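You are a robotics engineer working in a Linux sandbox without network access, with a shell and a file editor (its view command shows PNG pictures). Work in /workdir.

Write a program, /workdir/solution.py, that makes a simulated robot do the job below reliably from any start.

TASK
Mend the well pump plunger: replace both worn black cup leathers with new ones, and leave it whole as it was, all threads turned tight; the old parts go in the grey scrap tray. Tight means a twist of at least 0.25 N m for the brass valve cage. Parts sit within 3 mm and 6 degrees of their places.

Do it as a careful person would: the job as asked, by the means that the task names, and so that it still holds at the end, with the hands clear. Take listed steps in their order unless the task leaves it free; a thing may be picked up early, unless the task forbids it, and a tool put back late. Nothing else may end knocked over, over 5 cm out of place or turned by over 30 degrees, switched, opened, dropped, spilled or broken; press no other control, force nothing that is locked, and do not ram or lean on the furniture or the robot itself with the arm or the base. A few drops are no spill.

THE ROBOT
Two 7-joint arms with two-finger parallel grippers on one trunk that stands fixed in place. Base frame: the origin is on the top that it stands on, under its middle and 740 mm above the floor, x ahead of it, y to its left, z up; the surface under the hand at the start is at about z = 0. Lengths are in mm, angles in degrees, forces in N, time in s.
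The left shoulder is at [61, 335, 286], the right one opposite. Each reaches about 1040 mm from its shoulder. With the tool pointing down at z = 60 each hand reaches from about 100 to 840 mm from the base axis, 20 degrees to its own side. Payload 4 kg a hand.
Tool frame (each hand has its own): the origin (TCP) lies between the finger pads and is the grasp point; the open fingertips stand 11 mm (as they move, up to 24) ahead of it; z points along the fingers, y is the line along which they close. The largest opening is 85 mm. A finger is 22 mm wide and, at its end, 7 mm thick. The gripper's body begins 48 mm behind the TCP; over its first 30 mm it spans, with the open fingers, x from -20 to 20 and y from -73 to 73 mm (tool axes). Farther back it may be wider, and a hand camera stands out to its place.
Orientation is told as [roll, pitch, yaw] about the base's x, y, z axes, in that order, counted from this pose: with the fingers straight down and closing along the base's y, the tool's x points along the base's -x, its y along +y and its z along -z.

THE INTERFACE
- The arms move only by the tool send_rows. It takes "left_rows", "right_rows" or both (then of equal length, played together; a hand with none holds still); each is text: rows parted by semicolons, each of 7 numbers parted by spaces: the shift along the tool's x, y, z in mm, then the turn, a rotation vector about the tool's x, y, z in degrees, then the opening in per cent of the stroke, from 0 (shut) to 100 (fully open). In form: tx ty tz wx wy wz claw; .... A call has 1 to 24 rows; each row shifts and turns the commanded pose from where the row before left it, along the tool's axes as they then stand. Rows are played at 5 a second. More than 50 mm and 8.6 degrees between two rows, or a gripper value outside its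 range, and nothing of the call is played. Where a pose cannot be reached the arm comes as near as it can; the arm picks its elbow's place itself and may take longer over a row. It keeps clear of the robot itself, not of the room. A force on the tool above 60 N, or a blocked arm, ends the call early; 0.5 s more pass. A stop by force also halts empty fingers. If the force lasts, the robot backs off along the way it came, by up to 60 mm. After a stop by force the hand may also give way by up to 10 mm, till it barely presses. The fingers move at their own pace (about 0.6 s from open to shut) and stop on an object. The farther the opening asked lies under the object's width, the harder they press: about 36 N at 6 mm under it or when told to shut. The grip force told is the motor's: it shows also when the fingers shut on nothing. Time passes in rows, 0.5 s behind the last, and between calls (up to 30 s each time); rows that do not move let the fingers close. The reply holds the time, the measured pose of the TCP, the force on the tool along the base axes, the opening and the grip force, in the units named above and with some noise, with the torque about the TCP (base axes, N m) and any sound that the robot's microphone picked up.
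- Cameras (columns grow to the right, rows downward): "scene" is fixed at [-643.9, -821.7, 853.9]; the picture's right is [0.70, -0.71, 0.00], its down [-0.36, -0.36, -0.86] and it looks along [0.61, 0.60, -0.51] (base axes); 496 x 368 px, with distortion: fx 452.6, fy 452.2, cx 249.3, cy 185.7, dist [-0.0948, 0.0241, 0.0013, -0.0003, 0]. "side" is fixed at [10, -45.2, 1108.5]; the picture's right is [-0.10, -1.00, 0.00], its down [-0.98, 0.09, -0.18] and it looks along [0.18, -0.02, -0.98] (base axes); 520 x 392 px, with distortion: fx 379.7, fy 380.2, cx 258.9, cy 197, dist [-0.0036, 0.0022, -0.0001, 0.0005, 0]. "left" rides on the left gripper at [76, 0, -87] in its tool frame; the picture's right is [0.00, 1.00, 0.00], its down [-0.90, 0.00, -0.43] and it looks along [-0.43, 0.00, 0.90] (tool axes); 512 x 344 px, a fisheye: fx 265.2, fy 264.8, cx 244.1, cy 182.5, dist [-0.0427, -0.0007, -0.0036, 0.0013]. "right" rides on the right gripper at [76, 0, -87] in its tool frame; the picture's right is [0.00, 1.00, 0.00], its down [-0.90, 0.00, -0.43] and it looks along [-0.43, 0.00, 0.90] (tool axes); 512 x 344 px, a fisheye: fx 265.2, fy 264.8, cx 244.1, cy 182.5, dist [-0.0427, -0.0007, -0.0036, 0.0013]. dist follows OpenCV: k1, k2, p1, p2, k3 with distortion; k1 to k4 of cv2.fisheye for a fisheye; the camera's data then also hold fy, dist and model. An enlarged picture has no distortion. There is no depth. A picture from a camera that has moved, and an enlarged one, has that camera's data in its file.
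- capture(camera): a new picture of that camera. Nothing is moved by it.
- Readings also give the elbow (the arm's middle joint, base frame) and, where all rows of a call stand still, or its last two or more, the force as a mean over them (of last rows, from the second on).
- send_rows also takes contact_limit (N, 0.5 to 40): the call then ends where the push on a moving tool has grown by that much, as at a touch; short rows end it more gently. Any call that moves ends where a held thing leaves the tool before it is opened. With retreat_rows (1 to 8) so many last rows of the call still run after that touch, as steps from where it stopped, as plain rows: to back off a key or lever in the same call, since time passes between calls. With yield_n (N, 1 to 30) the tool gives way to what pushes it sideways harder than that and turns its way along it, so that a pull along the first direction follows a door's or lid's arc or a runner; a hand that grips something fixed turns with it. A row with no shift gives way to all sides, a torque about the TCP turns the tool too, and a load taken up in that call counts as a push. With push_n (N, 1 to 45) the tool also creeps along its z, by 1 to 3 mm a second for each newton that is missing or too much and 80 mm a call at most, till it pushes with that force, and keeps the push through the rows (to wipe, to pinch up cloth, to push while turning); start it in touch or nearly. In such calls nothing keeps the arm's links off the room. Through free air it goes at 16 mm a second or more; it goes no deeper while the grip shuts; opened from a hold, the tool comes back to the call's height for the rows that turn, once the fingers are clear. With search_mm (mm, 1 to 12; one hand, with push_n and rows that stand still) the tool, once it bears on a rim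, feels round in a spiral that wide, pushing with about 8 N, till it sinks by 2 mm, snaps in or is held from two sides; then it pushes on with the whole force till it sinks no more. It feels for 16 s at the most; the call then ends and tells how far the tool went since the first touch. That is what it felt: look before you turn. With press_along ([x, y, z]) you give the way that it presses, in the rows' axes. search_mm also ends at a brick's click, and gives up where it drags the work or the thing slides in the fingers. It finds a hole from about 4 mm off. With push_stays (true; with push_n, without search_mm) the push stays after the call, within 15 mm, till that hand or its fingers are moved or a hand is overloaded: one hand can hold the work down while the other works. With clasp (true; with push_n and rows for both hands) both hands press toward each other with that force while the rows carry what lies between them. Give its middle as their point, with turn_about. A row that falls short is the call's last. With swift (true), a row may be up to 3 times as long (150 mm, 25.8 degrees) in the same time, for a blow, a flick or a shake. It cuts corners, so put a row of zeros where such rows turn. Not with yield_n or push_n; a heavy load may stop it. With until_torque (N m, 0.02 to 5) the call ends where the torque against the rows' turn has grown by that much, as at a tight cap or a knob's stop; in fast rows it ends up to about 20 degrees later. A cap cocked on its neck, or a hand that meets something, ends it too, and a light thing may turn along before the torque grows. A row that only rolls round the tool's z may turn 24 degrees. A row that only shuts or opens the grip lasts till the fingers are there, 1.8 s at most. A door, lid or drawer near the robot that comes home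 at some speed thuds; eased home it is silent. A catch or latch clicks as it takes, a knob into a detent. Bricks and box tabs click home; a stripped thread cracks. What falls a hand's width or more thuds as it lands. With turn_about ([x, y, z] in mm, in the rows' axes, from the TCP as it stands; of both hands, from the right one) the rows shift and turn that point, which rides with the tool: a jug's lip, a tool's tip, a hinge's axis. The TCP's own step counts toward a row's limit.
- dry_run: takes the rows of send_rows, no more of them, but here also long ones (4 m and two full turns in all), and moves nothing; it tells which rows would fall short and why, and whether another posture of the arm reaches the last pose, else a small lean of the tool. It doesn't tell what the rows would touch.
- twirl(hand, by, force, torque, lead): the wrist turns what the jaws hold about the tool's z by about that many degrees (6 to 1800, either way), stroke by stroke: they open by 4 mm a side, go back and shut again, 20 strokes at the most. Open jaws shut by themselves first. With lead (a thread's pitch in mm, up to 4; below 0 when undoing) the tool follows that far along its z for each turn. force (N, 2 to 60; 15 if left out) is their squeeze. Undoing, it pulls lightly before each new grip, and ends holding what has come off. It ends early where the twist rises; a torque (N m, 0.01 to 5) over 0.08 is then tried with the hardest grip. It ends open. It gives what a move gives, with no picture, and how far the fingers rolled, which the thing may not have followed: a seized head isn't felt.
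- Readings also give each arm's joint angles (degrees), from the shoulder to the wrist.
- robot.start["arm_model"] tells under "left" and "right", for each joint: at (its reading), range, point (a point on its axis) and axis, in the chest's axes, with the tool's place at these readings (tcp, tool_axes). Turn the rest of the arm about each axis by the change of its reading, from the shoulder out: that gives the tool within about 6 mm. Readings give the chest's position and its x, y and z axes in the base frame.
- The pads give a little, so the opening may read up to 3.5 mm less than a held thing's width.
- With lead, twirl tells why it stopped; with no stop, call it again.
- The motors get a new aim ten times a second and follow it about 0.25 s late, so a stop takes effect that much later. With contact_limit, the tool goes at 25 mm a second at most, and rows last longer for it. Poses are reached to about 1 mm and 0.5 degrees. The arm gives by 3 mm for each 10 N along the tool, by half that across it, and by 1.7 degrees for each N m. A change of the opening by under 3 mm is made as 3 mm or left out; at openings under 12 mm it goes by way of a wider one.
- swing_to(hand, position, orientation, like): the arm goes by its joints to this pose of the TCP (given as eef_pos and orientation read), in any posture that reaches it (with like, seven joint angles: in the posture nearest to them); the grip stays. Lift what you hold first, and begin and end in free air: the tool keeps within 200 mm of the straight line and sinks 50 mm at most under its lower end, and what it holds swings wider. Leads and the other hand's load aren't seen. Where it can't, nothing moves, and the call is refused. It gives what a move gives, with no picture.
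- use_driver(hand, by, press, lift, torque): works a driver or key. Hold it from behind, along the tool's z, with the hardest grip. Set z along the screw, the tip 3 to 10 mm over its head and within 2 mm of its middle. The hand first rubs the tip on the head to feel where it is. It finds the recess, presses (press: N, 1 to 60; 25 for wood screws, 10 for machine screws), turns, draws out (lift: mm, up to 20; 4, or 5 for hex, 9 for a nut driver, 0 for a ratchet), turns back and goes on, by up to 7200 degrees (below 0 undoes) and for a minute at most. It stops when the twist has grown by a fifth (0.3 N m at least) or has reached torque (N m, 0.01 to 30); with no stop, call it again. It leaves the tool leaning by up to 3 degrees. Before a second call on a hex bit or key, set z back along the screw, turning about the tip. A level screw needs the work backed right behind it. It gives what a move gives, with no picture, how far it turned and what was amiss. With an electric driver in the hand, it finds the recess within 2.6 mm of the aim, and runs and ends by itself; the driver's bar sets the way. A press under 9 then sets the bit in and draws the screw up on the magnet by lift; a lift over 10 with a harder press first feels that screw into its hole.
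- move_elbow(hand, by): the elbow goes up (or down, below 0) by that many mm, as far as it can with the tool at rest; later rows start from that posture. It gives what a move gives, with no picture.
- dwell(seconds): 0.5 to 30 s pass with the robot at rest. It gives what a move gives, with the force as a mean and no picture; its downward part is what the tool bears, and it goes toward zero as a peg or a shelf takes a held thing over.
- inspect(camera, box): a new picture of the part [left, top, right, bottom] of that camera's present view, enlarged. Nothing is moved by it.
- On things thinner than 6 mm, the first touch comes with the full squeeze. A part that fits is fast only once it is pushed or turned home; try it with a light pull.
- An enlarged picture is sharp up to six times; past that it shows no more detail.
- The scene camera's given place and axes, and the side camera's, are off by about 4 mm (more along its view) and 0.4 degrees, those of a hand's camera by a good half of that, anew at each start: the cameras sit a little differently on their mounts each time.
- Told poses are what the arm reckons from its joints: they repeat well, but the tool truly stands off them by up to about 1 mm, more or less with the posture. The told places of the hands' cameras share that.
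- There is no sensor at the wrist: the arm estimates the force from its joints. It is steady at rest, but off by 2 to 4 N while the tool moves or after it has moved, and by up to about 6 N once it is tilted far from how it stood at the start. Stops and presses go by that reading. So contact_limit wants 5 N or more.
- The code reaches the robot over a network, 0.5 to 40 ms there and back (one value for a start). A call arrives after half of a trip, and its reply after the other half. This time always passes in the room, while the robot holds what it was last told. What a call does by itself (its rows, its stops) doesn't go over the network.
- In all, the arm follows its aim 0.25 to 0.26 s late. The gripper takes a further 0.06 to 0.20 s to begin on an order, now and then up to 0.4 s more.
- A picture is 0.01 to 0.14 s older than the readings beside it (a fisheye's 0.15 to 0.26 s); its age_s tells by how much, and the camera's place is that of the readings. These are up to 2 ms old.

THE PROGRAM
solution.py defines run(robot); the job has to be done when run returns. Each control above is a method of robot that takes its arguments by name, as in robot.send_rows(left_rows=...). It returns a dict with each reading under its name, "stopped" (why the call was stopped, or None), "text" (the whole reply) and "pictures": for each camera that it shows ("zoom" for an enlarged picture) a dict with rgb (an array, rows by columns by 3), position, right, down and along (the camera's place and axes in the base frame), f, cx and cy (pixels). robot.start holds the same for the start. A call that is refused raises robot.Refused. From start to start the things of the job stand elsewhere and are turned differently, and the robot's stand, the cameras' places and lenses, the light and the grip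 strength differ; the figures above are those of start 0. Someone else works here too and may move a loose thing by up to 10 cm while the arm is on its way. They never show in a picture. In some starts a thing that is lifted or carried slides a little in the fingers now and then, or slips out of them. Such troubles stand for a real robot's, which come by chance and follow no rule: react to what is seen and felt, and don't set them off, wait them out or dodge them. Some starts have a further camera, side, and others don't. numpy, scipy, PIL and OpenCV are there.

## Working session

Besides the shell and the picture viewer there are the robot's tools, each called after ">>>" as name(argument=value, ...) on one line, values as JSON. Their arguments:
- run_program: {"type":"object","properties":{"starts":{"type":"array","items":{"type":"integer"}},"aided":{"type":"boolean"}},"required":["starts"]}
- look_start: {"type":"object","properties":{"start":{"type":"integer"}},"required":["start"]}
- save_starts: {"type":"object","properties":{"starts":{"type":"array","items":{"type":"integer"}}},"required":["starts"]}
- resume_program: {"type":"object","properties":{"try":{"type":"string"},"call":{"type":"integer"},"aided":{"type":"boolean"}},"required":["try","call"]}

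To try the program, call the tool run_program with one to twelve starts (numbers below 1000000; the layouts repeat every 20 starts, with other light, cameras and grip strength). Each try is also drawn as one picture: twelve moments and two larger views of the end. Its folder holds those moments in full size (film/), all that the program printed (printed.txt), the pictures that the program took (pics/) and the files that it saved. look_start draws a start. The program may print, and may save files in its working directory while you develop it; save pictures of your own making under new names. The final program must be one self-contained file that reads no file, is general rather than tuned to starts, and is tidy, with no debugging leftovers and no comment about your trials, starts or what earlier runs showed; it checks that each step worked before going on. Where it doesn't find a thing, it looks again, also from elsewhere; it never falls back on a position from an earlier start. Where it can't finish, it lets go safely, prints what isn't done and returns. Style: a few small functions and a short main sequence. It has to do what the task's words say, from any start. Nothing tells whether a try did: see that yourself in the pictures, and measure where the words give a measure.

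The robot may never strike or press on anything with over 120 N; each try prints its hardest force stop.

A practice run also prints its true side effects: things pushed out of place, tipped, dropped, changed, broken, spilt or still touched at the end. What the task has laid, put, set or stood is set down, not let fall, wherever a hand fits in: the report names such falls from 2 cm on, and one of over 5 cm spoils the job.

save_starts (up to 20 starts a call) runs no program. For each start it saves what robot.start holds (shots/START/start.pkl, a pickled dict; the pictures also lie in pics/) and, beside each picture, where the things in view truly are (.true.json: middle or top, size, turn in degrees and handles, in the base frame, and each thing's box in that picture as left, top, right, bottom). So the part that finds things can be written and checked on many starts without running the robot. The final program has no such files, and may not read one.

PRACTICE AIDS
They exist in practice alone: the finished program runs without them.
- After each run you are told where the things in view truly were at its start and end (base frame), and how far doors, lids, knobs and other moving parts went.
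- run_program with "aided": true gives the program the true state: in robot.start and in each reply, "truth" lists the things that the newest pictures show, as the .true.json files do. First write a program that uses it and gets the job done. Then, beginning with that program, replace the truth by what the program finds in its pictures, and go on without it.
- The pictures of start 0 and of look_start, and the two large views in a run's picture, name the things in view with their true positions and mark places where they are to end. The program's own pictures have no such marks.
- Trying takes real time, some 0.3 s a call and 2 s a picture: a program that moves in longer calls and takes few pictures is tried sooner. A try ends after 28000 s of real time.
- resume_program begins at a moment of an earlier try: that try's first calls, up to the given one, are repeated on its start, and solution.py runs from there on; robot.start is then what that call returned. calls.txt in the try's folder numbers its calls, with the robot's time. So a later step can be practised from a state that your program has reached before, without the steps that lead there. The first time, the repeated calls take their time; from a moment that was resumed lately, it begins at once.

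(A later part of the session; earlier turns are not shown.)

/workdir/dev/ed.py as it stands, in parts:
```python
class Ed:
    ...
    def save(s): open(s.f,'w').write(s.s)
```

```bash
cd /workdir; grep -nE 'open\(|pickle|truth|imwrite|\.save\(|np\.load|print\(' solution.py; sed -n 1,30p solution.py; tail -60 solution.py
```

```text
886:        print('The plunger is not mended:', trouble)
"""Mend the well pump plunger: take it apart, scrap both worn cup leathers and rebuild it with new ones.

Lengths are in mm and angles in degrees. A thing's pose is the middle of its top and its axes.
"""
from collections import namedtuple
from contextlib import suppress

import cv2
import numpy as np
from scipy.spatial.transform import Rotation

UP, EYE, DOWN = np.array([0., 0, 1]), np.eye(3), np.diag([-1., 1, -1])
UPPER_ARM, FOREARM, WRIST = 420.8, 314.3, 309.5
LOWER_CUP, SPACER_TOP, UPPER_CUP, PIN, CAGE_TIGHT, CAGE_LOOSE = 65, 76, 93, 106, 138, 147  # heights on the stem
PITCH = 1.8
TWIST = 0.6  # N m: well over the least that is tight, as the arm only estimates it
HOVER, CARRY, TRAVEL = 80, 116, 200  # the tool over its grasp, a held part's foot, the empty tool


class Unfinished(Exception):
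    """A step of the job could not be done."""


# ---------------------------------------------------------------- geometry

def wrap(angle, span=360):
    return (angle + span / 2) % span - span / 2


def turn(axes, angles):

    def screw_on(self):
        """Screw the cage down by half turns; True if it got tight at its proper height."""
        hand = self.hand
        for _ in range(20):
            tight = False
            if self.grip_cage(180):
                hand.go(hand.p - 1.5 * UP)
                near = self.cage.top[2] < CAGE_TIGHT + 2.5
                tight = not hand.roll(180, PITCH, step=4 if near else 8, until_torque=.3) and self.twist_home()
            self.release_cage()
            if tight:
                return abs(self.cage.top[2] - CAGE_TIGHT) < 3
        return False

    def fit_cage(self):
        for _ in range(3):
            self.move(self.cage, self.stem_places)
            if self.screw_on():
                return
        raise Unfinished('the valve cage did not screw down tight')

    def check_scrap(self):
        """See that both worn leathers still lie in the tray, and fetch any that doesn't."""
        self.hover(self.tray.top, 300)
        for thing in self.tray, *self.old:
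            if not self.look(thing):
                self.find(thing)
        for part in self.old:
            if not self.in_tray(part.top):
                self.move(part, self.tray_places)

    def let_go(self):
        """Set down what is still held, on a free spot or else right where it is."""
        hand = self.hand
        if hand and hand.holds():
            with suppress(Unfinished):
                self.put(self.held, self.table_places)
            if hand.holds():
                hand.lower(hand.p * (1, 1, 0), hand.aimed)
                hand.grip(self.held.kind.width + 14)


def run(robot):
    bench = Bench(robot)
    try:
        bench.survey()
        bench.move(bench.cage, bench.table_places)
        bench.move(bench.old[0], bench.tray_places)
        bench.move(bench.spacer, bench.table_places)
        bench.move(bench.old[1], bench.tray_places)
        for part in bench.new[0], bench.spacer, bench.new[1]:
            bench.move(part, bench.stem_places)
        bench.fit_cage()
        bench.check_scrap()
    except (Unfinished, robot.Refused) as trouble:
        print('The plunger is not mended:', trouble)
        bench.let_go()
    with suppress(robot.Refused):
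        bench.leave()
```

```bash
cd /workdir; python3 - <<'E'
from PIL import Image, ImageDraw
fs=['runs/053_start104/pics/354_right.png','runs/053_start104/pics/388_left.png','runs/053_start105/pics/245_right.png','runs/053_start106/pics/253_left.png','runs/053_start106/pics/356_left.png','runs/053_start106/pics/601_left.png']
M=Image.new('RGB',(512*3,344*2))
for i,f in enumerate(fs):
    im=Image.open(f).convert('RGB'); ImageDraw.Draw(im).text((5,5),f,fill=(255,255,0)); M.paste(im,(512*(i%3),344*(i//3)))
M.save('/tmp/ev53.png')
E
for s in 102 104 105 106 108; do echo == $s; grep -ciE 'left the tool|slip|thud' runs/053_start$s/calls.txt; done; ls runs/053_start106; head -3 runs/053_start106/calls.txt
```

```text
== 102
0
== 104
0
== 105
0
== 106
0
== 108
0
calls.txt
film
film.png
pics
printed.txt
solution.py
1 0.1 s capture
2 0.1 s capture
3 0.8 s send_rows
```

View /tmp/ev53.png

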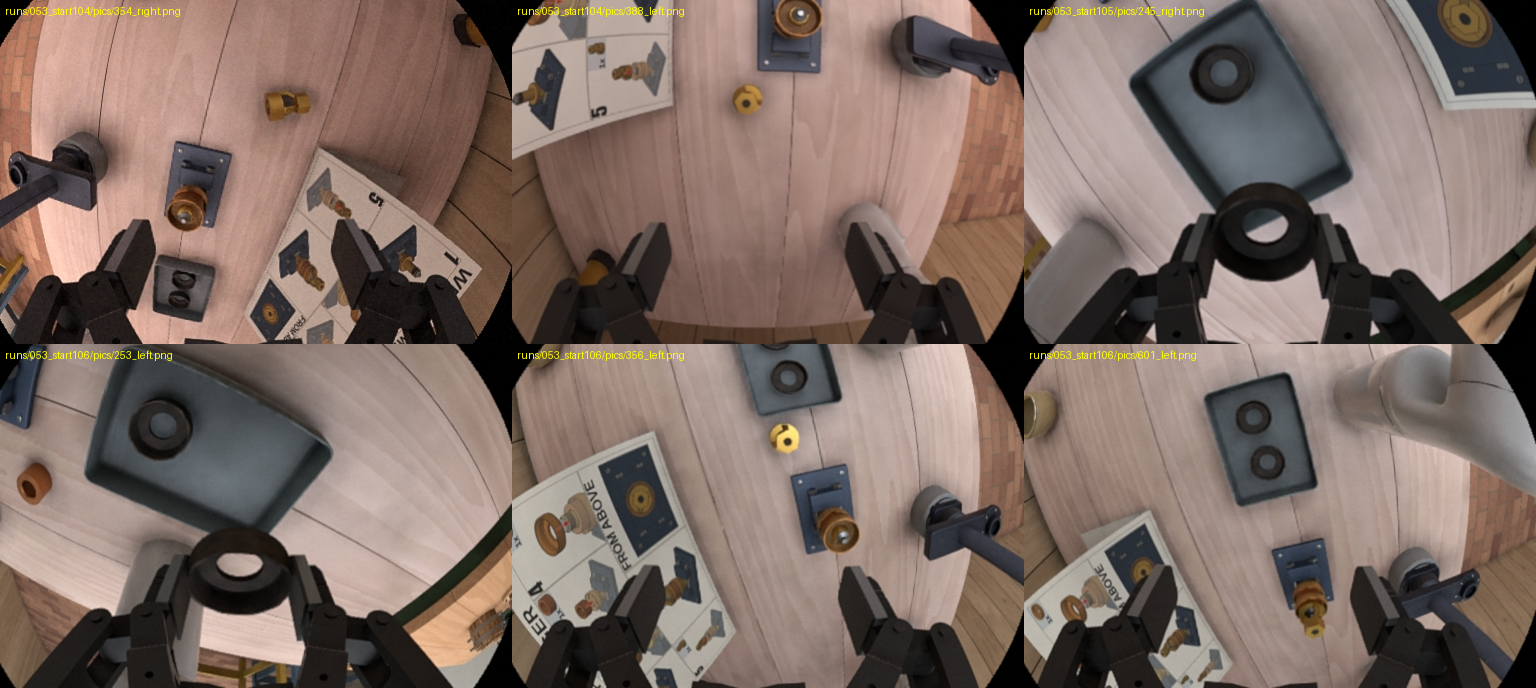

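```bash
cd /workdir; ls runs/053_start104/pics | tr '\n' ' '; echo; sed -n '255,300p' runs/053_start104/calls.txt | tr '\n' ';'; ls runs/053_start104/film
```

```text
000_left.json 000_left.png 000_right.json 000_right.png 000_scene.json 000_scene.png 000_side.json 000_side.png 001_right.json 001_right.png 002_left.json 002_left.png 012_right.json 012_right.png 014_zoom.json 014_zoom.png 017_right.json 017_right.png 019_zoom.json 019_zoom.png 023_zoom.json 023_zoom.png 027_zoom.json 027_zoom.png 031_zoom.json 031_zoom.png 039_left.json 039_left.png 041_zoom.json 041_zoom.png 044_left.json 044_left.png 046_zoom.json 046_zoom.png 050_zoom.json 050_zoom.png 054_zoom.json 054_zoom.png 058_zoom.json 058_zoom.png 061_zoom.json 061_zoom.png 074_zoom.json 074_zoom.png 083_zoom.json 083_zoom.png 093_zoom.json 093_zoom.png 103_zoom.json 103_zoom.png 112_zoom.json 112_zoom.png 122_zoom.json 122_zoom.png 131_zoom.json 131_zoom.png 141_zoom.json 141_zoom.png 152_zoom.json 152_zoom.png 163_zoom.json 163_zoom.png 173_zoom.json 173_zoom.png 179_zoom.json 179_zoom.png 189_left.json 189_left.png 192_zoom.json 192_zoom.png 202_zoom.json 202_zoom.png 207_zoom.json 207_zoom.png 216_zoom.json 216_zoom.png 226_zoom.json 226_zoom.png 231_zoom.json 231_zoom.png 241_left.json 241_left.png 244_zoom.json 244_zoom.png 254_zoom.json 254_zoom.png 263_zoom.json 263_zoom.png 266_zoom.json 266_zoom.png 274_zoom.json 274_zoom.png 285_zoom.json 285_zoom.png 290_zoom.json 290_zoom.png 293_zoom.json 293_zoom.png 301_zoom.json 301_zoom.png 311_zoom.json 311_zoom.png 317_zoom.json 317_zoom.png 320_zoom.json 320_zoom.png 327_zoom.json 327_zoom.png 336_zoom.json 336_zoom.png 341_zoom.json 341_zoom.png 344_zoom.json 344_zoom.png 354_right.json 354_right.png 356_zoom.json 356_zoom.png 358_zoom.json 358_zoom.png 360_zoom.json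 360_zoom.png 368_zoom.json 368_zoom.png 384_zoom.json 384_zoom.png 388_left.json 388_left.png 390_zoom.json 390_zoom.png 394_zoom.json 394_zoom.png 397_zoom.json 397_zoom.png 405_zoom.json 405_zoom.png 412_zoom.json 412_zoom.png 424_zoom.json 424_zoom.png 433_zoom.json 433_zoom.png 443_zoom.json 443_zoom.png 452_zoom.json 452_zoom.png 462_zoom.json 462_zoom.png 471_zoom.json 471_zoom.png 481_zoom.json 481_zoom.png 491_zoom.json 491_zoom.png 502_zoom.json 502_zoom.png 512_zoom.json 512_zoom.png 534_zoom.json 534_zoom.png 538_zoom.json 538_zoom.png 540_zoom.json 540_zoom.png 542_zoom.json 542_zoom.png 
255 341.2 s inspect;256 342.6 s send_rows;257 344.0 s send_rows;258 345.4 s send_rows;259 347.3 s send_rows;260 349.9 s send_rows;261 350.9 s dwell;262 350.9 s inspect;263 352.2 s send_rows;264 353.7 s send_rows;265 355.1 s send_rows;266 356.4 s send_rows;267 357.7 s send_rows;268 358.9 s send_rows;269 359.8 s send_rows;270 361.0 s send_rows;271 362.0 s dwell;272 362.0 s inspect;273 363.5 s send_rows;274 366.8 s send_rows;275 368.6 s send_rows;276 369.7 s dwell;277 369.7 s inspect;278 372.4 s send_rows;279 373.5 s dwell;280 373.5 s inspect;281 374.9 s send_rows;282 376.3 s send_rows;283 377.4 s send_rows;284 379.3 s send_rows;285 382.6 s send_rows;286 383.7 s dwell;287 383.7 s inspect;288 385.1 s send_rows;289 386.4 s send_rows;290 387.7 s send_rows;291 388.9 s send_rows;292 390.0 s send_rows;293 391.2 s send_rows;294 392.3 s dwell;295 392.3 s inspect;296 393.8 s send_rows;297 395.4 s send_rows;298 396.3 s send_rows;299 397.4 s dwell;300 397.4 s inspect;00_0s.png
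01_37s.png
02_62s.png
03_97s.png
04_122s.png
05_173s.png
06_214s.png
07_298s.png
08_370s.png
09_509s.png
10_598s.png
11_701s.png
```

View /workdir/runs/053_start104/film.png

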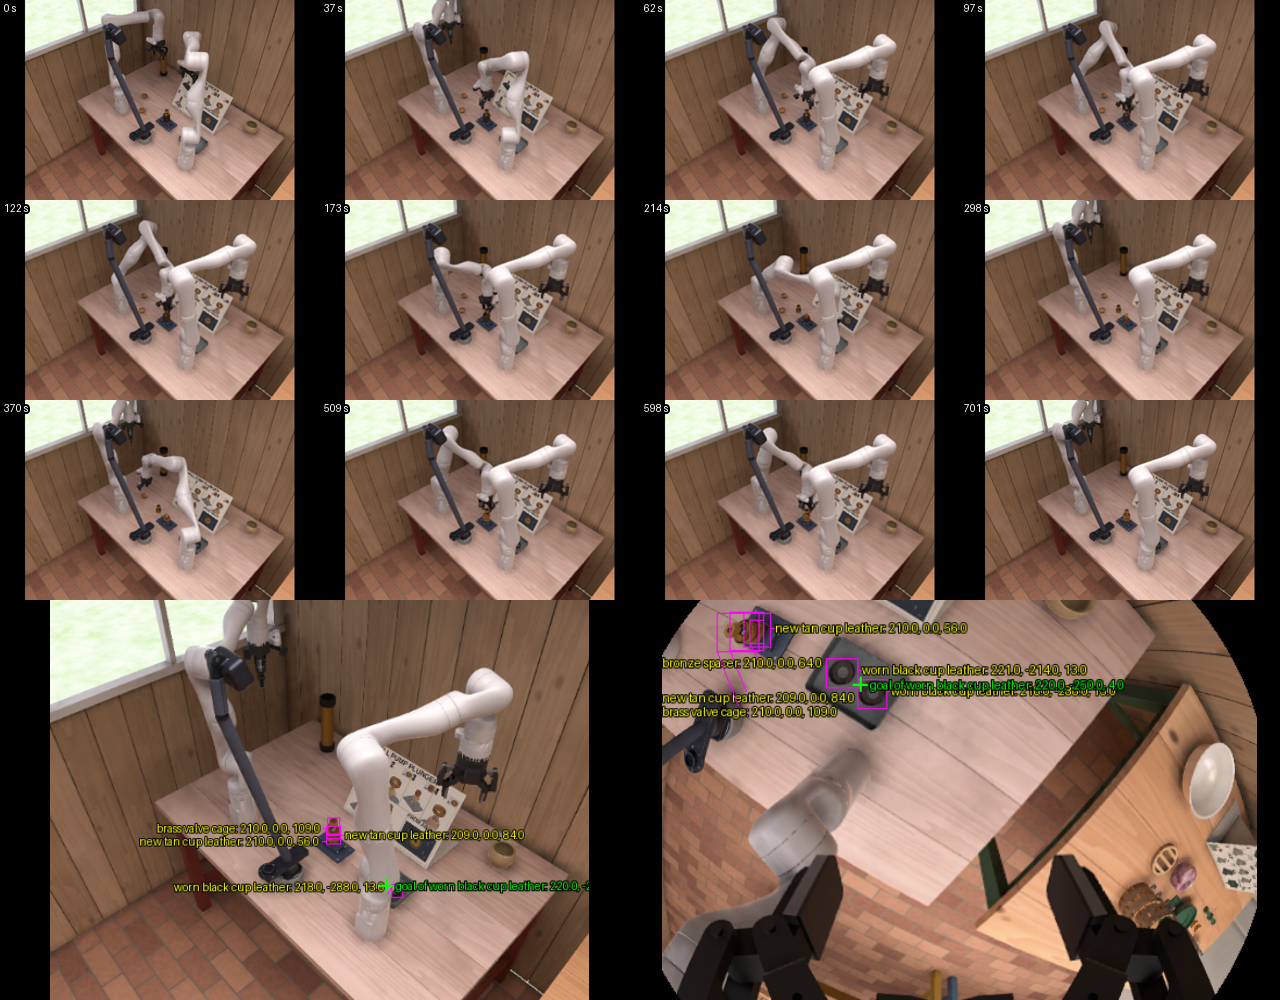

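```bash
cd /workdir; sed -n '300,330p' runs/053_start104/calls.txt | tr '\n' ';'; python3 - <<'E'
from PIL import Image, ImageDraw
fs=['runs/053_start104/pics/%s.png'%n for n in ('336_zoom','341_zoom','344_zoom','354_right','368_zoom','384_zoom')]
M=Image.new('RGB',(420*3,320*2))
for i,f in enumerate(fs):
    im=Image.open(f).convert('RGB'); im.thumbnail((420,320)); ImageDraw.Draw(im).text((5,5),f.split('/')[-1],fill=(255,255,0)); M.paste(im,(420*(i%3),320*(i//3)))
M.save('/tmp/ev104.png')
E
```

```text
300 397.4 s inspect;301 400.2 s send_rows;302 401.2 s dwell;303 401.2 s inspect;304 402.7 s send_rows;305 404.0 s send_rows;306 405.2 s send_rows;307 406.7 s send_rows;308 407.6 s send_rows;309 409.0 s send_rows;310 410.3 s send_rows;311 411.4 s dwell;312 411.4 s capture;313 412.6 s dwell;314 412.7 s inspect;315 413.9 s dwell;316 413.9 s inspect;317 415.2 s dwell;318 415.2 s inspect;319 425.0 s send_rows;320 427.2 s swing_to;321 430.8 s swing_to;322 433.1 s send_rows;323 434.3 s send_rows;324 435.3 s dwell;325 435.3 s inspect;326 445.5 s send_rows;327 446.9 s send_rows;328 448.2 s send_rows;329 449.3 s send_rows;330 451.4 s send_rows;
```

View /tmp/ev104.png

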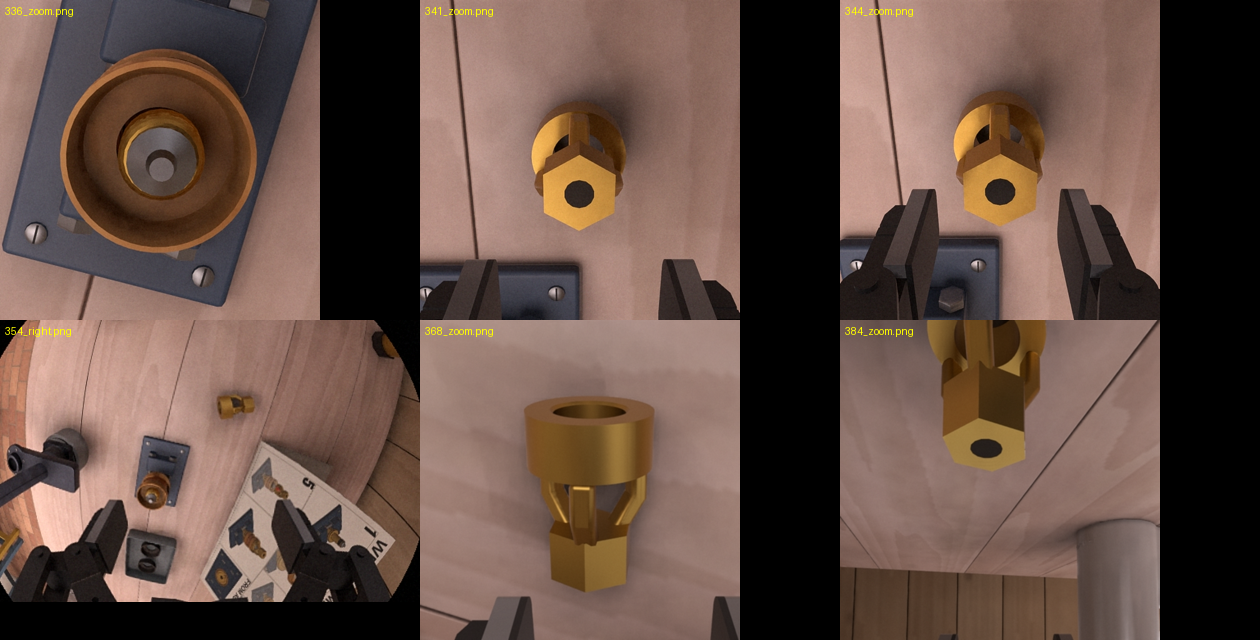

